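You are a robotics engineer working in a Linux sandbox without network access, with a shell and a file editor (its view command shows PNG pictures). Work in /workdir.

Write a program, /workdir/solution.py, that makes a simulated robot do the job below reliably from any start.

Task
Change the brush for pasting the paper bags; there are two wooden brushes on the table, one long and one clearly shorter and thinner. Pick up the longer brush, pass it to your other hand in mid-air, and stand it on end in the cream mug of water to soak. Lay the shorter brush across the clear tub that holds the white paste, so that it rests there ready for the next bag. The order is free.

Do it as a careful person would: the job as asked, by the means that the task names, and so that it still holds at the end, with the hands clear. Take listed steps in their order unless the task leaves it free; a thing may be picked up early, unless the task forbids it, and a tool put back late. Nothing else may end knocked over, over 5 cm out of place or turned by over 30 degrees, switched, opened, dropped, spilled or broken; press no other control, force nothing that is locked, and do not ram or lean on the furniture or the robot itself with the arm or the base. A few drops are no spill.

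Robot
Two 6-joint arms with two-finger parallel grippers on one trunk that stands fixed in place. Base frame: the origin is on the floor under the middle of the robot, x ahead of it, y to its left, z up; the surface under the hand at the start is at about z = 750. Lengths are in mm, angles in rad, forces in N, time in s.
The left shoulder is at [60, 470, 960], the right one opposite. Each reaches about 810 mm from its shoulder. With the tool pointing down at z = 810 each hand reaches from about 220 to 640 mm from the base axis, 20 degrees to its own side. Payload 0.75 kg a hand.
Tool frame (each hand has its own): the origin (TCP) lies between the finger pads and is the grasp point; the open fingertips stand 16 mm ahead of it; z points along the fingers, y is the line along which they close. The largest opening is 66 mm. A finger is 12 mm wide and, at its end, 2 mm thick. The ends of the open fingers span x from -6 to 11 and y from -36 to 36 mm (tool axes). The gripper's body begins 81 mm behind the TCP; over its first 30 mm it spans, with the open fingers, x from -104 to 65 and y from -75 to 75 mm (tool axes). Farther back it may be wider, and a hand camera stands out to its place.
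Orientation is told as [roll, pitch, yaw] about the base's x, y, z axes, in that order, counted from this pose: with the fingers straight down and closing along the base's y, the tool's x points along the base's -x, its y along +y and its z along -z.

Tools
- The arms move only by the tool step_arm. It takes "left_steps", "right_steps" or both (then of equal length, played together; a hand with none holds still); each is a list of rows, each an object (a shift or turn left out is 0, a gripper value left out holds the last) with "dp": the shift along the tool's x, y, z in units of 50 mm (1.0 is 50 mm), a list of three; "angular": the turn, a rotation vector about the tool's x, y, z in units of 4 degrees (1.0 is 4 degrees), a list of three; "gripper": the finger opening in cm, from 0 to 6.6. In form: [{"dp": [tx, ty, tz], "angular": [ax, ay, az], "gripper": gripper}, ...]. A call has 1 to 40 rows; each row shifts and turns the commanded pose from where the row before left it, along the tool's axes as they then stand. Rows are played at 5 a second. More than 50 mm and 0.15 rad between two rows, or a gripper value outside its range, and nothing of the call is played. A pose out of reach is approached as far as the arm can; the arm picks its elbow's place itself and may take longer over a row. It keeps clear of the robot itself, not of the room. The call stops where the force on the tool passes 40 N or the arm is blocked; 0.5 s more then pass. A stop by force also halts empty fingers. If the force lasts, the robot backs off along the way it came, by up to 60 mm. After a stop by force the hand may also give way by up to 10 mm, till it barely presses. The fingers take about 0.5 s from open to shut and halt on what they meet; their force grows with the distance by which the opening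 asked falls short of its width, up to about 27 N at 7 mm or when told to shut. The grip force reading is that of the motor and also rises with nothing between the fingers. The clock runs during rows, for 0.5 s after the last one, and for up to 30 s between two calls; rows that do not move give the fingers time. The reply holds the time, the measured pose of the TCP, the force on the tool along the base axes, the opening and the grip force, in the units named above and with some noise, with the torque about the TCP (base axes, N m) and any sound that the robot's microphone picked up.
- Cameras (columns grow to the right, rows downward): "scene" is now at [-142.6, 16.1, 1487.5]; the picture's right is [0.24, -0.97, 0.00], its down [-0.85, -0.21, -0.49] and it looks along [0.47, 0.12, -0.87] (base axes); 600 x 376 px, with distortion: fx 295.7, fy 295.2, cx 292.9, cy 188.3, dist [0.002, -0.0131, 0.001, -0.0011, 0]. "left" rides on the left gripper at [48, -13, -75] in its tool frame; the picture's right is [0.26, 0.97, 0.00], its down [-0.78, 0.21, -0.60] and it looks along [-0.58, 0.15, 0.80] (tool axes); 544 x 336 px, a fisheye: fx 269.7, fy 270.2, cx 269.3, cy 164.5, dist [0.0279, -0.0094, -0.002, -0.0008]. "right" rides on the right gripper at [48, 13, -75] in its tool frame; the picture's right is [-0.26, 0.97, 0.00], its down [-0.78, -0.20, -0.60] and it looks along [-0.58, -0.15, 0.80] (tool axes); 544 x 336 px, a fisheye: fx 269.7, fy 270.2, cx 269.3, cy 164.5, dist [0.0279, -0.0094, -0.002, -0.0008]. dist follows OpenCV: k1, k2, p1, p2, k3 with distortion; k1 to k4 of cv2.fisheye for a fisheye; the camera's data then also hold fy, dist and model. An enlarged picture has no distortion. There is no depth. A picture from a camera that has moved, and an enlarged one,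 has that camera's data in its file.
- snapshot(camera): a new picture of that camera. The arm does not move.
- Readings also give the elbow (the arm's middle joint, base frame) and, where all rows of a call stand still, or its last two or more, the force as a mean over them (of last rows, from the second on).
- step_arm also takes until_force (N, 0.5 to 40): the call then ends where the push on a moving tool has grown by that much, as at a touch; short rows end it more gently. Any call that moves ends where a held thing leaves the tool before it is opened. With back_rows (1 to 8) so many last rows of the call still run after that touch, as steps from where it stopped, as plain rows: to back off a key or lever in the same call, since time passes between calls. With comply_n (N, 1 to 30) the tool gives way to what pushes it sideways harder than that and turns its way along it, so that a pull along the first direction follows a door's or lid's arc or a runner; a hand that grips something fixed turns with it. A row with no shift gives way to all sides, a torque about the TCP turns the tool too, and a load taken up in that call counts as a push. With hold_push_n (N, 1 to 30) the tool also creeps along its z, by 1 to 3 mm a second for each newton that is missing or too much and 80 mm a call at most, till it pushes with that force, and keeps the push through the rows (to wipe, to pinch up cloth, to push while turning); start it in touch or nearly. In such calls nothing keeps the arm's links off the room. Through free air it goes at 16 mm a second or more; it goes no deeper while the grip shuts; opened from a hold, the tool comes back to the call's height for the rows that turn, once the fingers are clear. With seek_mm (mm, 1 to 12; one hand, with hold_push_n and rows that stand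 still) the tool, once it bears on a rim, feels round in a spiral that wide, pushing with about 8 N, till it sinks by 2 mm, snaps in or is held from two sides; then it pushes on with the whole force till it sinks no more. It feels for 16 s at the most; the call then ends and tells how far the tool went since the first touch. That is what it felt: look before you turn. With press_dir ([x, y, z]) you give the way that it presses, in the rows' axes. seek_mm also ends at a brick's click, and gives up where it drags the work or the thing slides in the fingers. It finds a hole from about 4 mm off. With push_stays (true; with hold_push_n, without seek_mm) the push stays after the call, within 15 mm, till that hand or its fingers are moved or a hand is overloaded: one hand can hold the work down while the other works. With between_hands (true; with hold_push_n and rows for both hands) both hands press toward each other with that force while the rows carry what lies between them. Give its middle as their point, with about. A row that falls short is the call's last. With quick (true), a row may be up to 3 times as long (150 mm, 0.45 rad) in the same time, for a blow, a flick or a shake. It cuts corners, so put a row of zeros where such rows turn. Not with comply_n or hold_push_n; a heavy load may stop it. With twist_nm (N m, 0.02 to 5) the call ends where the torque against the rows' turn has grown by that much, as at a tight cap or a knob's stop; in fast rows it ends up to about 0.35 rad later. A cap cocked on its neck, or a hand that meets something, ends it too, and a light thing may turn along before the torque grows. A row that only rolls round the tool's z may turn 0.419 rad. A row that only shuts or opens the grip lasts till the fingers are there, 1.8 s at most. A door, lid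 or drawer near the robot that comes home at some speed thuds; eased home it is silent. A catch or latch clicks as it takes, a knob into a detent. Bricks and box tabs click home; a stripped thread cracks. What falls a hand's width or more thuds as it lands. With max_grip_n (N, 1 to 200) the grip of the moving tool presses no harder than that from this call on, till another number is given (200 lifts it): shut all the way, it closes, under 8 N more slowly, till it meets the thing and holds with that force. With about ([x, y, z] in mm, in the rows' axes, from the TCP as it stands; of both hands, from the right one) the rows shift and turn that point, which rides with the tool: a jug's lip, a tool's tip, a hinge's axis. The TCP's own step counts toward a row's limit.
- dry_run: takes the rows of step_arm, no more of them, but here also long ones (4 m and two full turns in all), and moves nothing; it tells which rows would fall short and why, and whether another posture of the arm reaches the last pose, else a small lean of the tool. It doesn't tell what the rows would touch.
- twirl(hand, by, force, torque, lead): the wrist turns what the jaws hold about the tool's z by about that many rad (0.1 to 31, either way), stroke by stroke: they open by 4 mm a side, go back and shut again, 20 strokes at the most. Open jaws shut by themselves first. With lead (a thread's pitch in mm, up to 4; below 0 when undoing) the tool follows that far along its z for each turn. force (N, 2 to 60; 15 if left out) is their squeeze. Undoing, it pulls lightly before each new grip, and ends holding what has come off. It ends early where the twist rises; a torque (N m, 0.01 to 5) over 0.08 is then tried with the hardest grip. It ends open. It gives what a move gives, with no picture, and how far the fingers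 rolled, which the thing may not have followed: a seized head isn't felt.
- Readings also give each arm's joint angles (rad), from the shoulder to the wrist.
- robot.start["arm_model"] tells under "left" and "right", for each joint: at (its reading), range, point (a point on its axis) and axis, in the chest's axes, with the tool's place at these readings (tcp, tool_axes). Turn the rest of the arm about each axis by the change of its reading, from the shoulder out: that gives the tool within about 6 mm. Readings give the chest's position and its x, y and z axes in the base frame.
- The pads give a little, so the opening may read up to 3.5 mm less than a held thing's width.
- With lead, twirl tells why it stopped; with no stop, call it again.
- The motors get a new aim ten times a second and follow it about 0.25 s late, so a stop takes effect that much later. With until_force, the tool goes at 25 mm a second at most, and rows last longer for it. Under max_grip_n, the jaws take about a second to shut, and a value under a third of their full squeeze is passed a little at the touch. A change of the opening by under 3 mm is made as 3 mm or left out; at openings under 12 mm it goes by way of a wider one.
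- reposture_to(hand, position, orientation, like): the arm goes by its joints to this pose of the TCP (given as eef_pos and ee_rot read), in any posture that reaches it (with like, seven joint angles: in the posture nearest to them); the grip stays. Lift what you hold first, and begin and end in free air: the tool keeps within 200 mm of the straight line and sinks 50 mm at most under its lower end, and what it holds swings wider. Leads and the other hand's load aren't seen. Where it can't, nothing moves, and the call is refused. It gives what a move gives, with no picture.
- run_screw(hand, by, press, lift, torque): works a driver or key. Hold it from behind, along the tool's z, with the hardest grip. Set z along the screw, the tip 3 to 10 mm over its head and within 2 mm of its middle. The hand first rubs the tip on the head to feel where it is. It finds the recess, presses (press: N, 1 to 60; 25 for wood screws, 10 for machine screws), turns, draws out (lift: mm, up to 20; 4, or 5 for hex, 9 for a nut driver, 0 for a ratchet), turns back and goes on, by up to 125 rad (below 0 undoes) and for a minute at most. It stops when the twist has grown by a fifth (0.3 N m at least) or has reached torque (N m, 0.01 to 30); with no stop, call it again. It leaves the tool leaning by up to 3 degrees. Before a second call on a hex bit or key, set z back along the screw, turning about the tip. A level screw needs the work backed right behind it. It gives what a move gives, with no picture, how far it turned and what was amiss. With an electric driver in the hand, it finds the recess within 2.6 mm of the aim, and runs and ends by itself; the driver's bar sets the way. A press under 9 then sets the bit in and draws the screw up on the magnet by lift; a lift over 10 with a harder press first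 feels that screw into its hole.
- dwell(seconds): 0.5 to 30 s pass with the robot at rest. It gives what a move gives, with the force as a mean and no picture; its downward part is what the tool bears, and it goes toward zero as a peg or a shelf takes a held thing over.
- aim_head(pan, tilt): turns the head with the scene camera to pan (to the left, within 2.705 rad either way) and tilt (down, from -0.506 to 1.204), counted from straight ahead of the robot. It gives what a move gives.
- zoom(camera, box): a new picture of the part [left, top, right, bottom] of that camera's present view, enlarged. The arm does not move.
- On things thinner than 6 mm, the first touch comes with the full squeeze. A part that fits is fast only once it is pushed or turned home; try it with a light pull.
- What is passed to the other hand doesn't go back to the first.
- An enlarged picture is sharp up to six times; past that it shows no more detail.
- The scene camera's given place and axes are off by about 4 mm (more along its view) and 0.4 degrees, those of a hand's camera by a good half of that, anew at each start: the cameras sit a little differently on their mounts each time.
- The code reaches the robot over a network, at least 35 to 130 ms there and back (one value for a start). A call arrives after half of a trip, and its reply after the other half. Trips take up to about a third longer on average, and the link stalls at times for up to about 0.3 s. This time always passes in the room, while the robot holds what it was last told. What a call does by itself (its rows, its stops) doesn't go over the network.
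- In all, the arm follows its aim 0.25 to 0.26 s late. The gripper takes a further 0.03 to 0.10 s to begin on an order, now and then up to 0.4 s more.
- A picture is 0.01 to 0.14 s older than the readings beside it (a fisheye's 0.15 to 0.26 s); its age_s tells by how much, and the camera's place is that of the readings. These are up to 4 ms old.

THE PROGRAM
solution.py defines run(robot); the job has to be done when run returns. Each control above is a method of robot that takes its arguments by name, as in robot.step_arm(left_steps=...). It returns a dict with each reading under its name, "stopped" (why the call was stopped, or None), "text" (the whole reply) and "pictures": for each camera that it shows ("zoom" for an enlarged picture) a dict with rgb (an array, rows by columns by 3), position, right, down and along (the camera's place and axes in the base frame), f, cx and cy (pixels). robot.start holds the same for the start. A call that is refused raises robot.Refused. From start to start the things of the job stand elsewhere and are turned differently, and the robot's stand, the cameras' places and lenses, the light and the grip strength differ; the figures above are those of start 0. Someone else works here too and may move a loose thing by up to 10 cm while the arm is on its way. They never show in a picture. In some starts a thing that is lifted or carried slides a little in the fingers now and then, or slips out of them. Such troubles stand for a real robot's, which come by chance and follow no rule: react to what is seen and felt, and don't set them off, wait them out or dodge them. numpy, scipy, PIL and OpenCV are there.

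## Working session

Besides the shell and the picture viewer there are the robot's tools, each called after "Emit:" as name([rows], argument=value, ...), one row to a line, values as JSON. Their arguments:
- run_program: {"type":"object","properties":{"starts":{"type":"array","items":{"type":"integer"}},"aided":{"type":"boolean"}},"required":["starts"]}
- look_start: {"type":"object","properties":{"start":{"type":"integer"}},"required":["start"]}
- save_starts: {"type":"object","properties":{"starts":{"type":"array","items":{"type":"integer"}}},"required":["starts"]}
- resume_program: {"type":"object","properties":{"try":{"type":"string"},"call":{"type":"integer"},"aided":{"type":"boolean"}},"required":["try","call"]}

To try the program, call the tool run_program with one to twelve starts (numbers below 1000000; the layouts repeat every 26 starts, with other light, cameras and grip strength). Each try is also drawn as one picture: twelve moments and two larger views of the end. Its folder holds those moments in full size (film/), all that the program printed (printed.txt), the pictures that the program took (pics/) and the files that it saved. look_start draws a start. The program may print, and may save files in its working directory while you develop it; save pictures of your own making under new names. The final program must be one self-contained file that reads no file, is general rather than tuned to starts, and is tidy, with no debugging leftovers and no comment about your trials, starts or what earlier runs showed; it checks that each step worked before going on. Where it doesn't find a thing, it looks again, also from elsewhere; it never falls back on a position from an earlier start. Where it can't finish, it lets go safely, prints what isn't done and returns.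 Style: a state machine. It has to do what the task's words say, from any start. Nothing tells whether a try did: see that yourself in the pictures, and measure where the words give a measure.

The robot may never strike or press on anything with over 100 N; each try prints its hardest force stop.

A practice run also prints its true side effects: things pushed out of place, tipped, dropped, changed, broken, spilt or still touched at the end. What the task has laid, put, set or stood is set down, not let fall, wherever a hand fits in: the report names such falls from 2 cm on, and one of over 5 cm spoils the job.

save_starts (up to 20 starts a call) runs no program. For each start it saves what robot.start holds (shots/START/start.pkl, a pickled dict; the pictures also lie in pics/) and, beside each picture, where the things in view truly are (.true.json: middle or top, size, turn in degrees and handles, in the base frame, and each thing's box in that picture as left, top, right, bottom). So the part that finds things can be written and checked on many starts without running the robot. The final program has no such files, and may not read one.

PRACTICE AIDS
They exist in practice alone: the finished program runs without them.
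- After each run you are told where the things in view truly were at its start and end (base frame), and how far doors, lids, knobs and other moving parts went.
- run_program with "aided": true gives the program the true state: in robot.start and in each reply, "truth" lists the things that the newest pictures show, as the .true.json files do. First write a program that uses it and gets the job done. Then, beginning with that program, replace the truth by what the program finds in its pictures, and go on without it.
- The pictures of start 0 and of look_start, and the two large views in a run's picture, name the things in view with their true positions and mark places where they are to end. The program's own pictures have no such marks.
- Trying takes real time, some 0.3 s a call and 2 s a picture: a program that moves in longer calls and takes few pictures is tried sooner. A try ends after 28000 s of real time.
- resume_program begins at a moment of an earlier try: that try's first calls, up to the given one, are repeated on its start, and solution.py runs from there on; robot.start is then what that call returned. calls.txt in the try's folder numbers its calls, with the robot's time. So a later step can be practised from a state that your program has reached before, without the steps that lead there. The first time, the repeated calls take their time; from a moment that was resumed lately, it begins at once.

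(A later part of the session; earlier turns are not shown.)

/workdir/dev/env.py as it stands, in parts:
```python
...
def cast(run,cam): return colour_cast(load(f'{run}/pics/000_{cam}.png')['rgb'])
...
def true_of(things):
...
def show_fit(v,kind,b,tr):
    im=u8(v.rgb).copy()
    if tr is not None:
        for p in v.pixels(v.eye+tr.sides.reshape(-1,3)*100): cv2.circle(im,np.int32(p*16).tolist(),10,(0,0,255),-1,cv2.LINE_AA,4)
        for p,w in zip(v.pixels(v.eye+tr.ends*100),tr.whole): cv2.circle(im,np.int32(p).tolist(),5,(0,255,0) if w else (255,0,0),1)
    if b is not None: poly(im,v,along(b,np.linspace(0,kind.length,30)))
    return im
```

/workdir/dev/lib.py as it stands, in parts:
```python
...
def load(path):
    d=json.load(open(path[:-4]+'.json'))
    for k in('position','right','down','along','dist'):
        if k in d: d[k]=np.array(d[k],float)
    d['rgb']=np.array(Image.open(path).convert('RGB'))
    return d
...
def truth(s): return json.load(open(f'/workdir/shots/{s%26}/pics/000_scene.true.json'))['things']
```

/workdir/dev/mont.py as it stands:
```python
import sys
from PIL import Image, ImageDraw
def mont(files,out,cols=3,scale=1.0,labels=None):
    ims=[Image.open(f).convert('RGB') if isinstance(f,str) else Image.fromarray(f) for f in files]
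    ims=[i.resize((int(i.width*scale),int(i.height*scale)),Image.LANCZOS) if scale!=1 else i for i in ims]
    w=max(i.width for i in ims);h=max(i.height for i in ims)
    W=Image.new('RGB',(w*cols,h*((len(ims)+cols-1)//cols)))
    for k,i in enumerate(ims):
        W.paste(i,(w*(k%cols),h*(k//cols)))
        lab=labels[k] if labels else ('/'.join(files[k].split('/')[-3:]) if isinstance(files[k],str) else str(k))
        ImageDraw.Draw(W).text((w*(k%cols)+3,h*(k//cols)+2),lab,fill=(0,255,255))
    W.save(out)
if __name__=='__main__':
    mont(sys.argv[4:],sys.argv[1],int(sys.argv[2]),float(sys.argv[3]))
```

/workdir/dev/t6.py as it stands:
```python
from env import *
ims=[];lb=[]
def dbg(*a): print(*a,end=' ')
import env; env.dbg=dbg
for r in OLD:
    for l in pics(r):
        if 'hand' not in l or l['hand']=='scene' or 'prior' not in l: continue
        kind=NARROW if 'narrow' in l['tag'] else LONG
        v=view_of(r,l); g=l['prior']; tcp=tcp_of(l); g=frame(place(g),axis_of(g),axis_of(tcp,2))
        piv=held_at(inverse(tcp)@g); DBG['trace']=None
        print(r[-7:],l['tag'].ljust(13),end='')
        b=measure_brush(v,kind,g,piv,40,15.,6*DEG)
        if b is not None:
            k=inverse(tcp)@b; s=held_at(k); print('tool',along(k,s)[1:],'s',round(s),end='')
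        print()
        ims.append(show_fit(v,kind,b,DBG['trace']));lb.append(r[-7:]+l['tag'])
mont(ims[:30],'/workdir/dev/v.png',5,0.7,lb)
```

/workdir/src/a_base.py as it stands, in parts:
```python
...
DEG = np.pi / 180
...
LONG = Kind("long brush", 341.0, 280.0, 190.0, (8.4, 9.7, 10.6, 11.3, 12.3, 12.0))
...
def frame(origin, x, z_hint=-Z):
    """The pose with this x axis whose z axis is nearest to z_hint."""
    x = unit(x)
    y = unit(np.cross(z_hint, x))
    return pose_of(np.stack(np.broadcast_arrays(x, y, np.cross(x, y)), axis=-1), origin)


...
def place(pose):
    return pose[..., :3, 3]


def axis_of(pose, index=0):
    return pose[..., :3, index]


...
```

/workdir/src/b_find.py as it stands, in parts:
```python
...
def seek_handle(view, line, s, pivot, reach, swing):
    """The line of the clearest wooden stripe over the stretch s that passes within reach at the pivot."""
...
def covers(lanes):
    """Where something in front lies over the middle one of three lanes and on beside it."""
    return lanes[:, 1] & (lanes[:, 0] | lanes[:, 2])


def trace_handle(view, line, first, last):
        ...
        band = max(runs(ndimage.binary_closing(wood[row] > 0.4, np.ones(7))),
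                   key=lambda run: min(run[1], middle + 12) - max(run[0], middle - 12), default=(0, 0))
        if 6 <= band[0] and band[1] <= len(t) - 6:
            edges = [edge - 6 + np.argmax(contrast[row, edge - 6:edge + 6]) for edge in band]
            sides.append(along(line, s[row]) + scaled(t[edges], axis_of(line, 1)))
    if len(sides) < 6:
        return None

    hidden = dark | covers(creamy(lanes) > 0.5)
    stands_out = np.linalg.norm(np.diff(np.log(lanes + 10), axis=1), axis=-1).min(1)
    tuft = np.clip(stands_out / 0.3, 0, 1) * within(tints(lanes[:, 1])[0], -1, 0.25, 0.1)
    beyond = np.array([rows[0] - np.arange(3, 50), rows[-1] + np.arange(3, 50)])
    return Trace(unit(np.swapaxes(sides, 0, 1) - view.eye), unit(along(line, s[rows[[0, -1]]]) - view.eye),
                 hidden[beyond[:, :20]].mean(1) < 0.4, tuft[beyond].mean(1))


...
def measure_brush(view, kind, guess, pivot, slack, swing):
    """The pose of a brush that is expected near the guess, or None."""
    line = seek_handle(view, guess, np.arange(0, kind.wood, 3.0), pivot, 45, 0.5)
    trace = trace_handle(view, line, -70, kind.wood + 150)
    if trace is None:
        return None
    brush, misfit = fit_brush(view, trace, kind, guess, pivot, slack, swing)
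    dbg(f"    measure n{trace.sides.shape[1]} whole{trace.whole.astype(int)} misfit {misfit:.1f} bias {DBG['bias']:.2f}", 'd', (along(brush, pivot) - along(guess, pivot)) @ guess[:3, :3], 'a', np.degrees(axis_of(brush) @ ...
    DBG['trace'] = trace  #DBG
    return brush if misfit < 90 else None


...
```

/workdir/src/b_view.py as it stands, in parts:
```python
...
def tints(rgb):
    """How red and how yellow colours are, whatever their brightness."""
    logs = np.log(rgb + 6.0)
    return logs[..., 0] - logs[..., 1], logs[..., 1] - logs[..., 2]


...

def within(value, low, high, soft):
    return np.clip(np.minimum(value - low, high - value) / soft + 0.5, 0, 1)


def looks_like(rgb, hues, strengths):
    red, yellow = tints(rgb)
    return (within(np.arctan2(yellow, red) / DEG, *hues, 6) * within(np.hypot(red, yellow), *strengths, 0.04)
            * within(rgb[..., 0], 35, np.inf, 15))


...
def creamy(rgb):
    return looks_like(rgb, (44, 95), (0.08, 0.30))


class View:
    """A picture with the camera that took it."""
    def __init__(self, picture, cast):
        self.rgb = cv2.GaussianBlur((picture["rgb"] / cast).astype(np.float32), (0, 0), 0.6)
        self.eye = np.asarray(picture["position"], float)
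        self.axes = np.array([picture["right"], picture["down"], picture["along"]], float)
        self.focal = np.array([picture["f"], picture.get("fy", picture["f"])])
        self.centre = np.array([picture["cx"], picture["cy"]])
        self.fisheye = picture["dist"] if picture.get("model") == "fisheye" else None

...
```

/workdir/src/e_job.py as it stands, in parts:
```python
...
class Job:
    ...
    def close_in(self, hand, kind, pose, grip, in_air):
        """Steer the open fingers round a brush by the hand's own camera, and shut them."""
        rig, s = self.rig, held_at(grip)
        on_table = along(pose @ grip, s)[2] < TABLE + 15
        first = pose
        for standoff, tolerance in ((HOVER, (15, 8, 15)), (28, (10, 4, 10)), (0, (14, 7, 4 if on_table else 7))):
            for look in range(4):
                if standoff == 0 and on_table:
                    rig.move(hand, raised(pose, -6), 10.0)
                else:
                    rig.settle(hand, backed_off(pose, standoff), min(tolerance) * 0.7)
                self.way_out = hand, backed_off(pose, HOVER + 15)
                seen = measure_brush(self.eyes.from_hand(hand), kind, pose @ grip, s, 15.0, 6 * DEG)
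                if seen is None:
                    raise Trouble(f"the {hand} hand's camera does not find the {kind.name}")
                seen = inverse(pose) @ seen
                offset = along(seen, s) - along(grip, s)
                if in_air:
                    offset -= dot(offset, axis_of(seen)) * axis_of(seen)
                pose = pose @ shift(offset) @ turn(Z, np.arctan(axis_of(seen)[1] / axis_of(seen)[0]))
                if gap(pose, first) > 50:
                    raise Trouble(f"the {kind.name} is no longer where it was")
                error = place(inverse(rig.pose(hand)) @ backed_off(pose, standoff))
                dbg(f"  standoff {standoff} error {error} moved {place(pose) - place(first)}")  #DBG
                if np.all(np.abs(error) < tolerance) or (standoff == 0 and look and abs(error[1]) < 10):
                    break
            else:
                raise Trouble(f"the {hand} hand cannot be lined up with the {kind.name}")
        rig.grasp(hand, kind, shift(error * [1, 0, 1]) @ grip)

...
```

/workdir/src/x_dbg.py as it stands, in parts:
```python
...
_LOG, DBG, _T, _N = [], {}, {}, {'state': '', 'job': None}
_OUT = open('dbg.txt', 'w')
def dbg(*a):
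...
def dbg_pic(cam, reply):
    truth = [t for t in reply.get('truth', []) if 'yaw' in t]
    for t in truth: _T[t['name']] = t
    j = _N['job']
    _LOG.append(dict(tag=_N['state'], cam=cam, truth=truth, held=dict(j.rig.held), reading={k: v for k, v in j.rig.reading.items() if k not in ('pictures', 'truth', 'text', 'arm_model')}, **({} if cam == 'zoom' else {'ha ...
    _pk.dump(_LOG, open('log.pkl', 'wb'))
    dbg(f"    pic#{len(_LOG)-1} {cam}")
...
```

Emit:
run_program(starts=[0,19,24], aided=true)

```text
start 0: the program crashed; ended at 32 s after 20 calls; force stops 0; side effects: brush is still touched; picture: runs/009_start0/film.png
truly, at the start (base frame, mm): paste brush middle [414.0, 63.0, 811.0], turned 64.0 degrees; mug middle [391.0, -166.0, 797.0], turned -89.0 degrees; narrow brush middle [264.0, -57.0, 755.0], turned -118.0 degrees; paste tub middle [429.0, 63.0, 778.0], turned -81.0 degrees; starch paste middle [424.0, 77.0, 769.0]; half-made paper bag middle [368.0, 358.0, 754.0]; bone folder middle [442.0, -289.0, 753.0], turned -18.0 degrees; card mat middle [375.0, 362.0, 750.0], its own corners [[238.0, 591.0, 750.0], [226.0, 138.0, 750.0], [509.0, 151.0, 750.0], [525.0, 568.0, 750.0]], 100% lying open; cardboard former middle [453.0, 359.0, 753.0], turned -90.0 degrees; paper sheet under the former middle [366.0, 392.0, 751.0], its own corners [[213.0, 618.0, 750.0], [224.0, 149.0, 751.0], [519.0, 189.0, 751.0], [508.0, 610.0, 750.0]], 100% lying open
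truly, at the end (base frame, mm): paste brush middle [380.0, -83.0, 962.0], turned 31.0 degrees; mug middle [391.0, -166.0, 797.0], turned -89.0 degrees; narrow brush middle [264.0, -57.0, 755.0], turned -118.0 degrees; paste tub middle [429.0, 63.0, 778.0], turned -81.0 degrees; bone folder middle [442.0, -289.0, 753.0], turned -18.0 degrees; starch paste middle [424.0, 77.0, 769.0]
Traceback (most recent call last):
  File "solution.py", line 1362, in run
    Job(robot).run()
    ~~~~~~~~~~~~~~^^
  File "solution.py", line 1027, in run
    state = state()
  File "solution.py", line 1230, in pass_long
    brush = self.see_held(giver, self.eyes.close_up(self.held_ends(giver)))
                                 ~~~~~~~~~~~~~~~~~~^^^^^^^^^^^^^^^^^^^^^^^
  File "solution.py", line 691, in close_up
    return View(self.enlarged((low + high) / 2, width), self.casts["scene"])
                ~~~~~~~~~~~~~^^^^^^^^^^^^^^^^^^^^^^^^^
  File "solution.py", line 678, in enlarged
    dbg_pic("zoom", reply)  #DBG
    ~~~~~~~^^^^^^^^^^^^^^^
  File "solution.py", line 1380, in dbg_pic
    _pk.dump(_LOG, open('log.pkl', 'wb'))
    ~~~~~~~~^^^^^^^^^^^^^^^^^^^^^^^^^^^^^
_pickle.PicklingError: Can't pickle <class '<run_path>.Kind'>: import of module '<run_path>' failed

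start 19: the program crashed; ended at 30 s after 20 calls; force stops 0; side effects: brush is still touched; picture: runs/009_start19/film.png
truly, at the start (base frame, mm): paste brush middle [364.0, 163.0, 811.0], turned 64.0 degrees; mug middle [379.0, -80.0, 797.0], turned -177.0 degrees; narrow brush middle [216.0, -20.0, 755.0], turned -78.0 degrees; paste tub middle [379.0, 164.0, 778.0], turned -81.0 degrees; starch paste middle [374.0, 177.0, 769.0]; bone folder middle [392.0, -189.0, 753.0], turned -18.0 degrees; cardboard former middle [403.0, 459.0, 753.0], turned -90.0 degrees; half-made paper bag middle [318.0, 458.0, 754.0]; card mat middle [325.0, 462.0, 750.0], its own corners [[188.0, 691.0, 750.0], [176.0, 238.0, 750.0], [459.0, 251.0, 750.0], [475.0, 668.0, 750.0]], 100% lying open; paper sheet under the former middle [316.0, 492.0, 751.0], its own corners [[163.0, 718.0, 750.0], [174.0, 249.0, 751.0], [469.0, 289.0, 751.0], [458.0, 710.0, 750.0]], 100% lying open; small paper sheet middle [681.0, 273.0, 751.0], its own corners [[605.0, 342.0, 751.0], [598.0, 212.0, 751.0], [758.0, 203.0, 751.0], [765.0, 333.0, 751.0]], 100% lying open; small paper sheet middle [683.0, 274.0, 751.0], its own corners [[603.0, 339.0, 751.0], [604.0, 209.0, 751.0], [764.0, 210.0, 751.0], [763.0, 340.0, 751.0]], 100% lying open; small paper sheet middle [685.0, 277.0, 751.0], its own corners [[604.0, 340.0, 751.0], [606.0, 210.0, 751.0], [766.0, 213.0, 751.0], [764.0, 343.0, 751.0]], 100% lying open; small paper sheet middle [688.0, 269.0, 750.0], its own corners [[610.0, 337.0, 750.0], [606.0, 207.0, 750.0], [765.0, 202.0, 750.0], [770.0, 332.0, 750.0]], 100% lying open; small paper sheet middle [689.0, 276.0, 750.0], its own corners [[606.0, 337.0, 750.0],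 [612.0, 207.0, 750.0], [772.0, 215.0, 750.0], [765.0, 345.0, 750.0]], 100% lying open; spare blank middle [631.0, -34.0, 751.0], its own corners [[501.0, 178.0, 751.0], [496.0, -242.0, 751.0], [761.0, -245.0, 751.0], [766.0, 175.0, 751.0]], 100% lying open
truly, at the end (base frame, mm): paste brush middle [350.0, 35.0, 958.0], turned 47.0 degrees; mug middle [379.0, -80.0, 797.0], turned -177.0 degrees; narrow brush middle [216.0, -20.0, 755.0], turned -78.0 degrees; paste tub middle [379.0, 164.0, 778.0], turned -81.0 degrees; bone folder middle [392.0, -189.0, 753.0], turned -18.0 degrees; starch paste middle [375.0, 176.0, 769.0]; spare blank middle [631.0, -34.0, 751.0], its own corners [[501.0, 178.0, 751.0], [496.0, -242.0, 751.0], [761.0, -245.0, 751.0], [766.0, 175.0, 751.0]], 100% lying open; spare blank middle [633.0, -37.0, 752.0], its own corners [[505.0, 175.0, 752.0], [496.0, -245.0, 752.0], [761.0, -250.0, 752.0], [770.0, 170.0, 752.0]], 100% lying open; spare blank middle [633.0, -35.0, 750.0], its own corners [[506.0, 178.0, 750.0], [496.0, -242.0, 750.0], [761.0, -248.0, 751.0], [771.0, 171.0, 750.0]], 100% lying open; spare blank middle [634.0, -28.0, 751.0], its own corners [[499.0, 181.0, 751.0], [504.0, -239.0, 751.0], [769.0, -236.0, 751.0], [764.0, 184.0, 751.0]], 100% lying open; spare blank middle [637.0, -40.0, 750.0], its own corners [[500.0, 167.0, 750.0], [511.0, -253.0, 750.0], [775.0, -246.0, 750.0], [764.0, 174.0, 750.0]], 100% lying open; spare blank middle [639.0, -28.0, 751.0], its own corners [[503.0, 180.0, 751.0], [510.0, -240.0, 751.0], [775.0, -235.0, 751.0], [768.0, 185.0, 751.0]], 100% lying open
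Traceback (most recent call last):
  File "solution.py", line 1362, in run
    Job(robot).run()
    ~~~~~~~~~~~~~~^^
  File "solution.py", line 1027, in run
    state = state()
  File "solution.py", line 1230, in pass_long
    brush = self.see_held(giver, self.eyes.close_up(self.held_ends(giver)))
                                 ~~~~~~~~~~~~~~~~~~^^^^^^^^^^^^^^^^^^^^^^^
  File "solution.py", line 691, in close_up
    return View(self.enlarged((low + high) / 2, width), self.casts["scene"])
                ~~~~~~~~~~~~~^^^^^^^^^^^^^^^^^^^^^^^^^
  File "solution.py", line 678, in enlarged
    dbg_pic("zoom", reply)  #DBG
    ~~~~~~~^^^^^^^^^^^^^^^
  File "solution.py", line 1380, in dbg_pic
    _pk.dump(_LOG, open('log.pkl', 'wb'))
    ~~~~~~~~^^^^^^^^^^^^^^^^^^^^^^^^^^^^^
_pickle.PicklingError: Can't pickle <class '<run_path>.Kind'>: import of module '<run_path>' failed

start 24: the program crashed; ended at 241 s after 151 calls; force stops 0; side effects: narrow brush is still touched; narrow brush does not stay where it was left; picture: runs/009_start24/film.png
truly, at the start (base frame, mm): paste brush middle [614.0, 163.0, 811.0], turned 64.0 degrees; mug middle [639.0, -74.0, 797.0], turned 169.0 degrees; narrow brush middle [463.0, -25.0, 755.0], turned 58.0 degrees; paste tub middle [629.0, 163.0, 778.0], turned -81.0 degrees; bone folder middle [642.0, -189.0, 753.0], turned -18.0 degrees
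truly, at the end (base frame, mm): paste brush middle [614.0, 163.0, 811.0], turned 64.0 degrees; mug middle [639.0, -74.0, 797.0], turned 169.0 degrees; narrow brush middle [616.0, 191.0, 876.0], turned -157.0 degrees; paste tub middle [629.0, 163.0, 778.0], turned -81.0 degrees; starch paste middle [624.0, 177.0, 769.0]; half-made paper bag middle [568.0, 458.0, 754.0]; cardboard former middle [653.0, 459.0, 753.0], turned -90.0 degrees; card mat middle [575.0, 462.0, 750.0], its own corners [[438.0, 691.0, 750.0], [426.0, 238.0, 750.0], [709.0, 251.0, 750.0], [725.0, 668.0, 750.0]], 100% lying open; paper sheet under the former middle [566.0, 492.0, 751.0], its own corners [[413.0, 718.0, 750.0], [424.0, 249.0, 751.0], [719.0, 289.0, 751.0], [708.0, 710.0, 750.0]], 100% lying open; small paper sheet middle [932.0, 272.0, 751.0], its own corners [[855.0, 341.0, 751.0], [848.0, 212.0, 751.0], [1008.0, 203.0, 751.0], [1015.0, 333.0, 751.0]], 100% lying open; small paper sheet middle [933.0, 274.0, 751.0], its own corners [[853.0, 338.0, 751.0], [854.0, 208.0, 751.0], [1014.0, 210.0, 751.0], [1013.0, 340.0, 751.0]], 100% lying open; small paper sheet middle [935.0, 276.0, 751.0], its own corners [[854.0, 340.0, 751.0], [856.0, 210.0, 751.0], [1016.0, 213.0, 751.0], [1014.0, 343.0, 751.0]], 100% lying open; small paper sheet middle [938.0, 269.0, 750.0], its own corners [[860.0, 337.0, 750.0], [856.0, 207.0, 750.0], [1015.0, 201.0, 750.0], [1020.0, 331.0, 750.0]], 100% lying open; spare blank middle [884.0, -28.0, 751.0], its own corners [[749.0, 181.0, 751.0], [754.0, -239.0, 751.0], [1019.0, -237.0, 751.0], [1014.0, 183.0, 751.0]], 100% lying open; spare blank middle [881.0, -34.0, 751.0], its own corners [[751.0, 178.0, 751.0], [746.0, -242.0, 751.0], [1011.0, -245.0,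 751.0], [1016.0, 175.0, 751.0]], 100% lying open; spare blank middle [889.0, -28.0, 751.0], its own corners [[753.0, 180.0, 751.0], [760.0, -240.0, 751.0], [1025.0, -236.0, 751.0], [1018.0, 184.0, 751.0]], 100% lying open
pick_long: the left hand cannot be lined up with the long brush
pick_long: the left hand's camera does not find the long brush
pick_long: the left hand cannot be lined up with the long brush
pick_long: the left hand's camera does not find the long brush
pick_long: the left hand's camera does not find the long brush
pick_long: the left hand's camera does not find the long brush
pick_long: the left hand's camera does not find the long brush
pick_long: the left hand's camera does not find the long brush
Traceback (most recent call last):
  File "solution.py", line 1362, in run
    Job(robot).run()
    ~~~~~~~~~~~~~~^^
  File "solution.py", line 1027, in run
    state = state()
  File "solution.py", line 1324, in lay_narrow
    pose = motion_onto(self.see_tub(hand), plan.pose @ grip, NARROW.balance) @ rig.pose(hand)
                       ~~~~~~~~~~~~^^^^^^
  File "solution.py", line 1306, in see_tub
    view = self.eyes.close_up(self.held_ends(hand), around(place(self.tub), 150, (TUB_RIM,)))
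  File "solution.py", line 691, in close_up
    return View(self.enlarged((low + high) / 2, width), self.casts["scene"])
                ~~~~~~~~~~~~~^^^^^^^^^^^^^^^^^^^^^^^^^
  File "solution.py", line 678, in enlarged
    dbg_pic("zoom", reply)  #DBG
    ~~~~~~~^^^^^^^^^^^^^^^
  File "solution.py", line 1380, in dbg_pic
    _pk.dump(_LOG, open('log.pkl', 'wb'))
    ~~~~~~~~^^^^^^^^^^^^^^^^^^^^^^^^^^^^^
_pickle.PicklingError: Can't pickle <class '<run_path>.Kind'>: import of module '<run_path>' failed
```

```bash
cd /workdir && sed -i 's/held=dict(j.rig.held)/held={h: (k.name, g) for h, (k, g) in j.rig.held.items()}/' src/x_dbg.py && sed -i "s/_pk.dump(_LOG, open('log.pkl', 'wb'))/_pk.dump(_LOG[-1], _PK); _PK.flush()/; s/^_OUT = open('dbg.txt', 'w')/_OUT, _PK = open('dbg.txt', 'w'), open('log.pkl', 'wb')/" src/x_dbg.py && sed -n 1,48p runs/009_start24/dbg.txt | cut -c1-170; ls runs/009_start24/pics | grep png | sed -n 8,16p; python3 dev/mont.py dev/v.png 3 1 $(ls runs/009_start24/pics/*_left.png | sed -n 2,7p)
```

```text
STATE survey t0 cpu1
      t3 l n11 p[ 341.5  470.6 1076.7] q[  0 -14 102   1  93   0] F[15  1  8] w66.0 g0.1 
      t6 r n14 p[ 342.5 -470.7 1075.2] q[ -1 -14 102   1  92  -1] F[14  1  6] w66.0 g0.1 
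    pic#0 zoom
    pic#1 zoom
    pic#2 zoom
    pic#3 zoom
    mug share 0.96 ring 1.00
    tub score 0.76 paste 0.60 32511
    standing score 0.00 towards 0 veer 0 lean 34
    handle 0 long brush n96 whole[1 1] tufts[1. 0.] misfit 55.1 bias -0.06 mid[576.2 112.  811. ] yaw-116.0 el0.0
    handle 0 long brush n96 whole[1 1] tufts[0. 1.] misfit 11.0 bias -0.16 mid[603.  166.9 811. ] yaw64.0 el0.0
    handle 1 narrow brush n58 whole[1 1] tufts[1.  0.1] misfit 43.2 bias -0.32 mid[421.2 -73.7 755. ] yaw-122.3 el0.0
    handle 1 narrow brush n58 whole[1 1] tufts[0.1 1. ] misfit 4.3 bias -0.30 mid[454.9 -20.5 755. ] yaw57.7 el0.0
  mug [646.6 -69.4 845. ] 10 TRUE [639.0, -74.0, 797.0] yaw169.0 foot750.0
  tub [615.6 167.6 806. ] 99 TRUE [629.0, 163.0, 778.0] yaw-81.0 foot750.0
  long mid[603.  166.9 811. ] yaw64.0 el0.0 TRUE [614.0, 163.0, 811.0] yaw64.0 el1 foot805.0
  narrow mid[454.9 -20.5 755. ] yaw57.7 el0.0 TRUE [463.0, -25.0, 755.0] yaw58.0 el1 foot749.0
STATE pick_long t6 cpu8
  plan left cost 1.9+1.2 s 45 z [ 0.4 -0.2 -0.9]
      t16 l n2 p[ 339.9  470.4 1076.2] q[  0 -14 102   1  93   0] F[ 7 -1  2] w38.1 g0.0 
      t20 l n17 p[517.6  75.1 883.3] q[ -44   38   71   14   45 -115] F[-15  14   1] w38.1 g0.0 
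      t22 l n5 p[522.   64.7 864.3] q[ -44   41   70   12   43 -115] F[-17  15   2] w38.1 g0.0 
    pic#4 left
    measure n90 whole[0 1] misfit 34.9 bias -0.19 d [ 0.4 12.7  3.7] a [-0.4  1.3]
  standoff 65.0 error [ -2.2 -12.4   4. ] moved [11.8 -5.4  2.7]
      t24 l n4 p[534.5  59.3 867.9] q[ -43   44   64   11   46 -113] F[-19  16   1] w38.1 g0.1 
    pic#5 left
    measure n62 whole[0 1] misfit 29.8 bias 1.00 d [-23.2  -2.3  12.5] a [-1.2 10.1]
  standoff 65.0 error [21.6  3.6 13.2] moved [  5.2 -27.9  -9.3]
      t25 l n5 p[529.8  40.9 854.8] q[ -45   47   60   12   47 -118] F[-18  20  -1] w38.1 g0.0 
    pic#6 left
    measure n67 whole[1 1] misfit 50.1 bias 1.03 d [18.6  0.3 -4.2] a [-0.4 12.4]
  standoff 65.0 error [-15.6   0.4  -4.4] moved [ 11.4 -10.3  -5.7]
      t27 l n5 p[530.8  54.1 840. ] q[ -44   47   62   12   46 -116] F[ 17 -18  -2] w38.1 g0.1 
      t28 l n5 p[533.6  57.3 852.9] q[ -44   45   63   12   45 -116] F[ 22 -21  -5] w38.1 g0.0 
    pic#7 left
    measure n73 whole[0 1] misfit 50.2 bias 0.79 d [-16.    0.3  -0.3] a [0.9 7.1]
  standoff 65.0 error [16.9 -3.6 -4.7] moved [  5.  -24.9  -5. ]
  TROUBLE the left hand cannot be lined up with the long brush
STATE recover t28 cpu9
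      t30 l n5 p[529.7  61.2 871.5] q[ -44   42   66   12   45 -116] F[ 20 -19  -4] w38.1 g0.1 
STATE survey t30 cpu9
      t34 l n18 p[ 341.3  474.3 1084.4] q[  2 -15 102  -2  93   2] F[14  0  6] w38.1 g0.0 
    pic#8 zoom
    pic#9 zoom
    pic#10 zoom
    pic#11 zoom
014_left.png
016_left.png
018_left.png
022_left.png
027_zoom.png
028_zoom.png
029_zoom.png
030_zoom.png
036_left.png
```

View /workdir/dev/v.png

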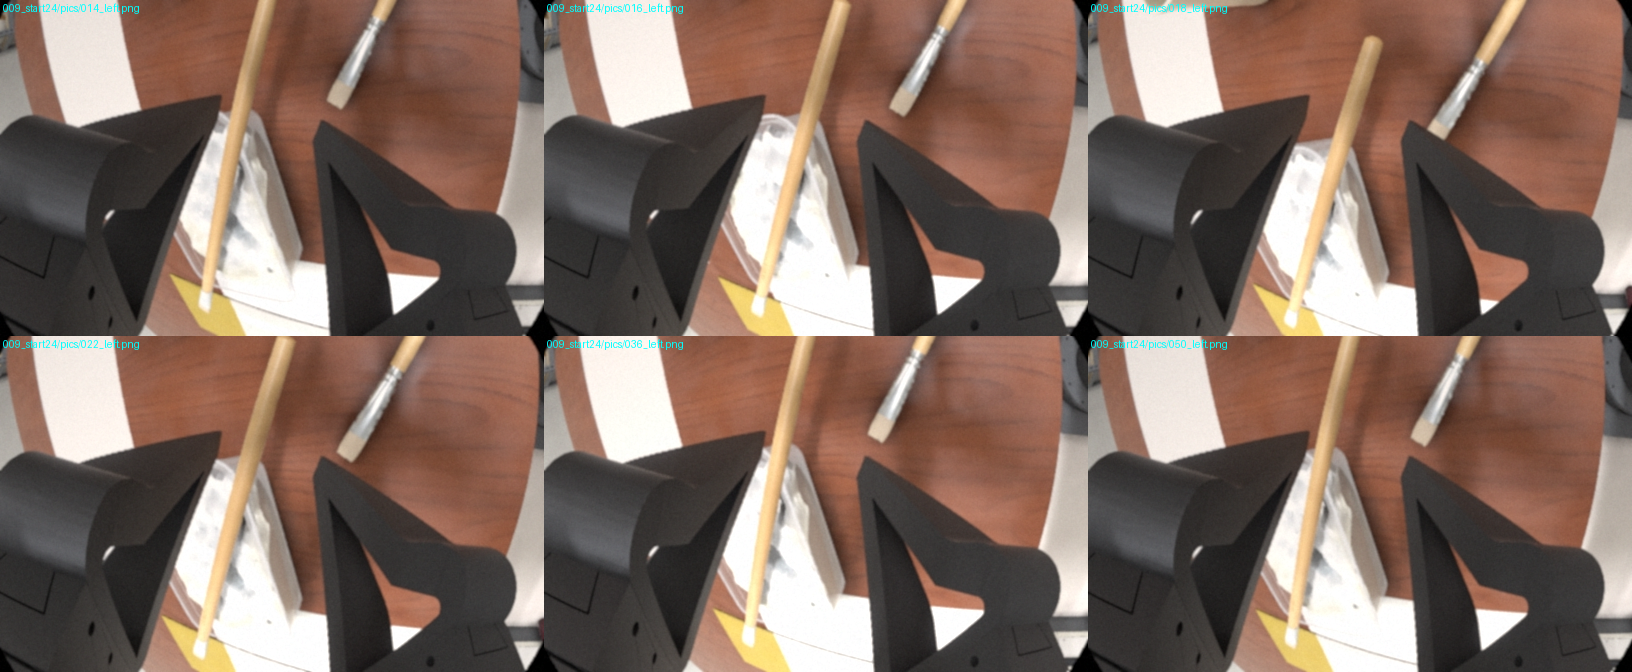

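```bash
cd /workdir/dev && cat > tags.py <<'E'
from lib import *
def pics(run):
    log=[]
    with open(run+'/log.pkl','rb') as f:
        while True:
            try: x=pickle.load(f)
            except EOFError: break
            log+= x if isinstance(x,list) else [x]
    fs=[f for f in sorted(glob.glob(run+'/pics/*.png')) if not os.path.basename(f).startswith('000_')]
    if len(fs)!=len(log): print('MISMATCH',run,len(fs),len(log))
    for f,l in zip(fs,log): l['file']=f
    return log
def tagged(run,*tags): return [l for l in pics(run) if l['tag'] in tags]
E
python3 -c "
from env import *
r='/workdir/runs/009_start24'
c=load(r+'/pics/050_left.png'); k=cast(r,'left'); print(k*100)
np.set_printoptions(precision=2)
for y in range(10,300,22):
    x=int(np.interp(y,[0,150,290],[248,228,207])); p=c['rgb'][y-1:y+2,x-2:x+3].reshape(-1,3).mean(0); a,b=tints(p/k); print(y,p.round(),round(a,2),round(b,2),round(np.degrees(np.arctan2(b,a))),round(np.hypot(a,b),2))
for n in range(26):
    print(n,[round(float((load(f'/workdir/shots/{n}/pics/000_{h}.png')['rgb'].min(-1)>250).mean()),2) for h in('scene','left','right')],end='; ')
"
```

```text
[102.5 100.   97.1]
10 [143.  87.  64.] 0.44 0.27 31 0.52
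32 [140.  91.  66.] 0.39 0.27 35 0.47
54 [179. 134.  98.] 0.26 0.27 47 0.37
76 [210. 171. 126.] 0.18 0.26 56 0.32
98 [235. 195. 144.] 0.16 0.27 60 0.31
120 [240. 201. 149.] 0.15 0.26 61 0.3
142 [236. 194. 141.] 0.17 0.28 59 0.32
164 [235. 191. 137.] 0.18 0.29 59 0.34
186 [238. 194. 138.] 0.17 0.3 60 0.35
208 [237. 193. 139.] 0.17 0.29 59 0.34
230 [238. 195. 142.] 0.17 0.28 59 0.33
252 [247. 210. 157.] 0.13 0.26 63 0.29
274 [250. 218. 165.] 0.11 0.24 66 0.27
296 [238. 234. 220.] -0.01 0.03 102 0.03
0 [0.0, 0.0, 0.08]; 1 [0.0, 0.0, 0.0]; 2 [0.0, 0.0, 0.0]; 3 [0.0, 0.0, 0.0]; 4 [0.0, 0.0, 0.0]; 5 [0.0, 0.2, 0.08]; 6 [0.0, 0.0, 0.01]; 7 [0.0, 0.16, 0.0]; 8 [0.0, 0.0, 0.0]; 9 [0.0, 0.0, 0.0]; 10 [0.0, 0.09, 0.0]; 11 [0.0, 0.0, 0.01]; 12 [0.05, 0.0, 0.0]; 13 [0.0, 0.0, 0.01]; 14 [0.0, 0.0, 0.1]; 15 [0.0, 0.0, 0.0]; 16 [0.0, 0.0, 0.0]; 17 [0.01, 0.13, 0.06]; 18 [0.0, 0.0, 0.0]; 19 [0.0, 0.0, 0.0]; 20 [0.0, 0.0, 0.0]; 21 [0.02, 0.0, 0.0]; 22 [0.0, 0.0, 0.0]; 23 [0.0, 0.0, 0.0]; 24 [0.0, 0.02, 0.16]; 25 [0.0, 0.09, 0.1]; 
```

```bash
cd /workdir && python3 - <<'E'
s=open('src/b_view.py').read()
s=s.replace('''def within(value''','''def developed(rgb, cast):
    """A picture without its colour cast, and with the colour restored that bright places lose."""
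    plain = (rgb + 25 * (rgb / 255) ** 6) / cast
    red, green, blue = np.moveaxis(plain, -1, 0)
    plain[..., 0] = np.where(rgb[..., 0] > 248, np.maximum(red, green * (green / (blue + 1)) ** 0.6), red)
    return cv2.GaussianBlur(plain.astype(np.float32), (0, 0), 0.6)


def within(value''')
s=s.replace('''cv2.GaussianBlur((picture["rgb"] / cast).astype(np.float32), (0, 0), 0.6)
        self.eye''','''developed(picture["rgb"], cast)
        self.eye''')
open('src/b_view.py','w').write(s)
s=open('src/b_find.py').read()
s=s.replace("hidden = dark | covers(creamy(lanes) > 0.5)","hidden = dark | covers(creamy(lanes) > 0.5) | (looks_like(lanes[:, 1], (44, 95), (0.2, 0.6)) > 0.5)")
s=s.replace('''    line = seek_handle(view, guess, np.arange(0, kind.wood, 3.0), pivot, 45, 0.5)''','''    dbg_guess(kind.name, guess, pivot, slack, swing)  #DBG
    line = seek_handle(view, guess, np.arange(0, kind.wood, 3.0), pivot, 45, 0.5)''')
open('src/b_find.py','w').write(s)
s=open('src/e_job.py').read()
s=s.replace('''            for look in range(4):
                if standoff == 0 and''','''            for _ in range(3 if standoff else 2):
                if standoff == 0 and''')
s=s.replace('''                if np.all(np.abs(error) < tolerance) or (standoff == 0 and look and abs(error[1]) < 10):
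                    break
            else:
                raise''','''                if np.all(np.abs(error) < tolerance):
                    break
            if abs(error[1]) > 11:
                raise''')
open('src/e_job.py','w').write(s)
E
cat >> src/x_dbg.py <<'E'
def dbg_guess(*a):
    _pk.dump(('guess', len(_LOG) - 1, a), _PK); _PK.flush()
E
python3 - <<'E'
s=open('/workdir/dev/tags.py').read()
s=s.replace("            log+=","            if isinstance(x,tuple): log[x[1]]['guess']=x[2]; continue\n            log+=")
open('/workdir/dev/tags.py','w').write(s)
E
echo "def dbg_guess(*a): pass" >> dev/env.py
cat > dev/t8.py <<'E'
from env import *
import env; env.dbg=lambda *a:print(*a,end=' ')
r='/workdir/runs/009_start24'; ims=[]
g0=true_of(truth(24))['long']
for f in sorted(glob.glob(r+'/pics/*_left.png'))[1:13]:
    v=View(load(f),cast(r,'left')); g=frame(place(g0),axis_of(g0),np.array([.4,-.2,-.9])); DBG['trace']=None
    b=measure_brush(v,LONG,g,45,15.,6*DEG); print(); ims.append(show_fit(v,LONG,b,DBG['trace']))
mont(ims,'/workdir/dev/v.png',4,0.8)
E
cd dev; python3 t8.py; sed -i 's/piv,40,15\./piv,15./' t6.py; python3 t6.py | sed 's/  */ /g' | grep -v lifted | cut -d' ' -f1,2,4-40 | sed 's/misfit//; s/whole//' | awk 'NR%1==0' | head -64
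```

```text
    measure n95 whole[0 1] misfit 22.7 bias -0.12 d [-1.7  2.5  0.8] a [-0.3  0.2] 
    measure n96 whole[0 1] misfit 15.3 bias -0.05 d [-4.8  1.8 -6.5] a [-0.5  1.6] 
    measure n97 whole[1 1] misfit 16.5 bias -0.03 d [-5.4  1.4 -6.5] a [-0.5  1.4] 
    measure n97 whole[0 1] misfit 15.6 bias 0.01 d [-4.9  1.6 -6.1] a [-0.4  1.3] 
    measure n94 whole[0 1] misfit 22.5 bias 0.04 d [-0.7  2.5  1.5] a [-0.4  0.2] 
    measure n95 whole[0 1] misfit 23.1 bias -0.02 d [-2.6  2.4  3.8] a [-0.4 -0.6] 
    measure n96 whole[0 1] misfit 15.8 bias -0.04 d [-4.8  2.  -6.8] a [-0.5  1.7] 
    measure n98 whole[0 1] misfit 10.4 bias 0.03 d [-5.   1.4 -6. ] a [-0.6  1.4] 
    measure n98 whole[1 0] misfit 13.4 bias -0.08 d [-5.9  1.1 -7.9] a [-0.5  0.3] 
    measure n99 whole[0 1] misfit 14.4 bias 0.13 d [-5.   0.5 -4.8] a [-0.4  1. ] 
    measure n97 whole[1 0] misfit 17.8 bias -0.11 d [-5.8  0.3 -7.8] a [-0.3  0.2] 
    measure n94 whole[0 1] misfit 25.3 bias -0.04 d [-1.7  1.8  1.3] a [-0.3  0.2] 
_start0 long_hover n93 [0 1]  5.9 bias 0.21 d [-4.8 3.1 -3.2] a [0.6 1.3] tool [-3.5 62. ] s 55
_start0 long_near n96 [0 1]  15.0 bias 0.12 d [-4.8 1.3 -3. ] a [0.6 0.9] tool [-0.7 23.6] s 55
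_start0 long_at n86 [0 0]  27.0 bias 0.05 d [-4. -0.4 0.6] a [ 0.9 -0.7] tool [-2. -0.5] s 56
_start0 take_hover n68 [0 1]  17.9 bias -0.30 d [ 3.2 -0.6 11.9] a [ 0.8 -0.8] tool [ 1.9 80. ] s 114
_start0 take_near n68 [0 1]  20.2 bias -0.38 d [ 7.9 -1.9 -1.2] a [1.4 4.3] tool [ 6.2 22.3] s 110
_start0 take_at n67 [0 1]  33.9 bias -0.49 d [10.1 -1.5 -1.5] a [1.6 4.7] tool [ 5.1 -6.7] s 108
_start0 narrow_hover n33 [0 1]  4.2 bias -0.06 d [-3.9 -4.3 3. ] a [0.1 1.5] tool [ 4.2 79.3] s 130
_start0 narrow_near n34 [0 1]  11.2 bias -0.06 d [-3.7 -1.8 3.2] a [0.3 1.7] tool [ 2.7 39.9] s 129
_start0 narrow_at n35 [0 1]  41.3 bias -0.07 d [ 5.7 -0.7 5.3] a [-0.5 5.6] tool [ 1.8 11.4] s 118
_start3 long_hover n96 [0 1]  9.3 bias 0.11 d [-6.8 5. 1.9] a [3.8 0.3] tool [-5.7 67.2] s 47
_start3 long_near n98 [0 1]  15.6 bias 0.12 d [-6.8 2.5 0.6] a [4.1 0.5] tool [-3.3 29.7] s 46
_start3 long_at n92 [0 0]  27.4 bias -0.02 d [-6.7 0.7 1.3] a [4.3 0.1] tool [-0.9 0.8] s 47
_start3 take_hover n89 [0 1]  16.9 bias 0.46 d [ -8.3 11.8 -10.7] a [-2.5 -4.8] tool [-10.1 55.1] s 117
_start3 take_near n101 [0 1]  23.5 bias 0.36 d [ -9.5 11.9 -11.5] a [-2.4 -5.2] tool [-9.1 13.6] s 120
_start3 take_at n80 [0 0]  26.8 bias 0.01 d [ 1.8 10.5 -14.5] a [-2.6 -6.2] tool [ -8.5 -15.4] s 108
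_start9 long_hover n92 [0 1]  27.9 bias -0.21 d [ 6. -4.6 5.3] a [-3.2 -0.4] tool [ 6.7 70.9] s 44
_start9 long_near n91 [0 1]  35.7 bias -0.00 d [ 2.6 -3.9 4.2] a [-3.2 -0.4] tool [ 4.3 31. ] s 47
_start9 long_at n75 [0 0]  30.1 bias -0.09 d [-1.3 -2.8 -1.7] a [-3.1 0.5] tool [ 2.2 -2.6] s 50
start12 long_hover n101 [0 1]  6.7 bias 0.09 d [-0.6 3.6 -0.9] a [ 4.5 -1.1] tool [-3.1 64.1] s 49
start12 long_near n106 [0 1]  12.1 bias -0.08 d [ 0.1 3.2 -2. ] a [ 4.5 -0.6] tool [-4.2 23.3] s 50
start12 long_at n94 [0 0]  23.3 bias 0.06 d [-2.4 1.9 2. ] a [ 4.8 -1.8] tool [-4.2 -0.2] s 54
start12 take_hover n66 [0 1]  16.7 bias -0.44 d [ 7.9 -9.4 5.9] a [4.5 3.1] tool [ 8.9 72.6] s 111
start12 take_near n64 [0 1]  25.0 bias -0.50 d [11.5 -8.2 1.7] a [4.7 5.5] tool [11.5 24.3] s 108
start12 take_at n61 [0 1]  32.5 bias -0.81 d [14.9 -7.5 1.6] a [4.8 6.4] tool [ 8.6 -3.2] s 107
start12 narrow_hover n31 [0 1]  5.4 bias 0.10 d [-5.7 -4. 1.3] a [ 4.9 -0.7] tool [ 4.5 77.8] s 142
start12 narrow_near n32 [0 1]  7.8 bias 0.14 d [-6.3 -2.2 0. ] a [4.9 0.1] tool [ 1.8 37.9] s 142
start12 narrow_at n32 [0 1]  3.4 bias 0.13 d [-5.4 -1. -0.5] a [4.9 1.3] tool [-1.3 10.5] s 141
start15 long_hover n92 [0 0]  15.9 bias 0.03 d [-1.8 1.6 -7.4] a [1.7 2.8] tool [-1.7 55.2] s 54
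start15 long_near n72 [0 0]  13.3 bias -0.03 d [-0.6 1.2 -7.4] a [1.8 0.8] tool [-2.3 20.9] s 52
start15 long_at n53 [0 0]  12.9 bias -0.07 d [-2.3 0. -4.8] a [1.8 1. ] tool [ 1.1 -6.3] s 53
start15 take_hover n53 [0 1]  10.1 bias -0.30 d [-5.9 4.6 8.3] a [ 3.7 10.6] tool [-5.1 76.3] s 127
start15 take_near n51 [0 1]  8.1 bias -0.31 d [-2.5 3.9 10.7] a [3.5 9.4] tool [-0.9 36.8] s 124
start15 take_at n48 [0 1]  14.5 bias -0.32 d [-1. 3.8 11.3] a [3.4 8.3] tool [0.8 9.7] s 120
start15 narrow_hover n33 [0 1]  6.5 bias 0.09 d [ 2.8 -2.3 2.2] a [-1.7 -6.8] tool [ 0.2 78.7] s 134
start15 narrow_near n34 [0 1]  6.2 bias 0.17 d [-1.4 -1.8 0.4] a [-2.1 -7.9] tool [ 2.6 37.5] s 137
start15 narrow_at n36 [0 1]  10.4 bias 0.19 d [-3.3 -1.6 -0.1] a [-2.5 -7.5] tool [ 1.1 10.1] s 138
start19 long_hover n101 [1 1]  8.5 bias 0.15 d [ 5.7 -0.2 -5.1] a [4.8 0.2] tool [ 0.8 57.5] s 33
start19 long_near n106 [1 1]  10.6 bias 0.03 d [ 4.6 0.5 -6.5] a [4.7 0.5] tool [ 0.6 21.9] s 36
start19 long_at n89 [1 0]  31.1 bias 0.01 d [ 4.2 0.2 -2.8] a [ 5. -0.4] tool [-0.7 -2.7] s 36
start19 take_hover n55 [0 1]  20.1 bias -0.33 d [-11. 20.9 15.7] a [4.5 8.7] tool [-23. 83.8] s 122
start19 take_near n51 [0 1]  25.9 bias -0.30 d [-6.2 18.3 16.8] a [4.2 8.7] tool [-13.2 41.2] s 116
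start19 take_at n46 [0 1]  26.6 bias -0.37 d [-0.8 16.2 15.2] a [4.7 9.5] tool [-12.7 11.3] s 112
start24 long_hover n96 [0 1]  13.7 bias -0.04 d [-1.5 2.2 -8.3] a [-0.7 2.3] tool [ 0.3 56.8] s 47
start24 long_near n96 [0 1]  12.6 bias 0.04 d [-2.3 1.4 -6.5] a [-0.6 1.6] tool [-4.2 22.9] s 52
start24 long_at n83 [0 0]  25.6 bias 0.01 d [-1.1 0.6 -2.7] a [-0.5 -0.1] tool [ 1.4 -3.3] s 51
start24 take_hover n69 [0 1]  25.6 bias -0.09 d [-1.8 1. 11.9] a [-2.4 -2.5] tool [-0.1 78. ] s 121
start24 take_near n70 [0 1]  26.0 bias 0.18 d [-4.4 -0.8 6.6] a [-2.3 -1.7] tool [ 2.1 30.8] s 125
start24 take_at n74 [0 1]  34.6 bias 0.18 d [-2.8 -1.6 2.5] a [-2.1 -0.2] tool [1.3 0.2] s 122
start24 narrow_hover n56 [0 1]  16.7 bias -0.27 d [ 42.5 -25.3 -20.7] a [-4. -6.4] tool [21.8 58.7] s 96
start24 narrow_near n56 [0 1]  63.4 bias -0.53 d [ 52.7 -32.8 -21.5] a [-5.6 -9.7] tool [27. 26.5] s 85
start24 narrow_at n35 [0 0]  70.6 bias -0.46 d [ 39.1 -33. -13.9] a [ -4. -10.5] tool [37.8 8.8] s 97
```

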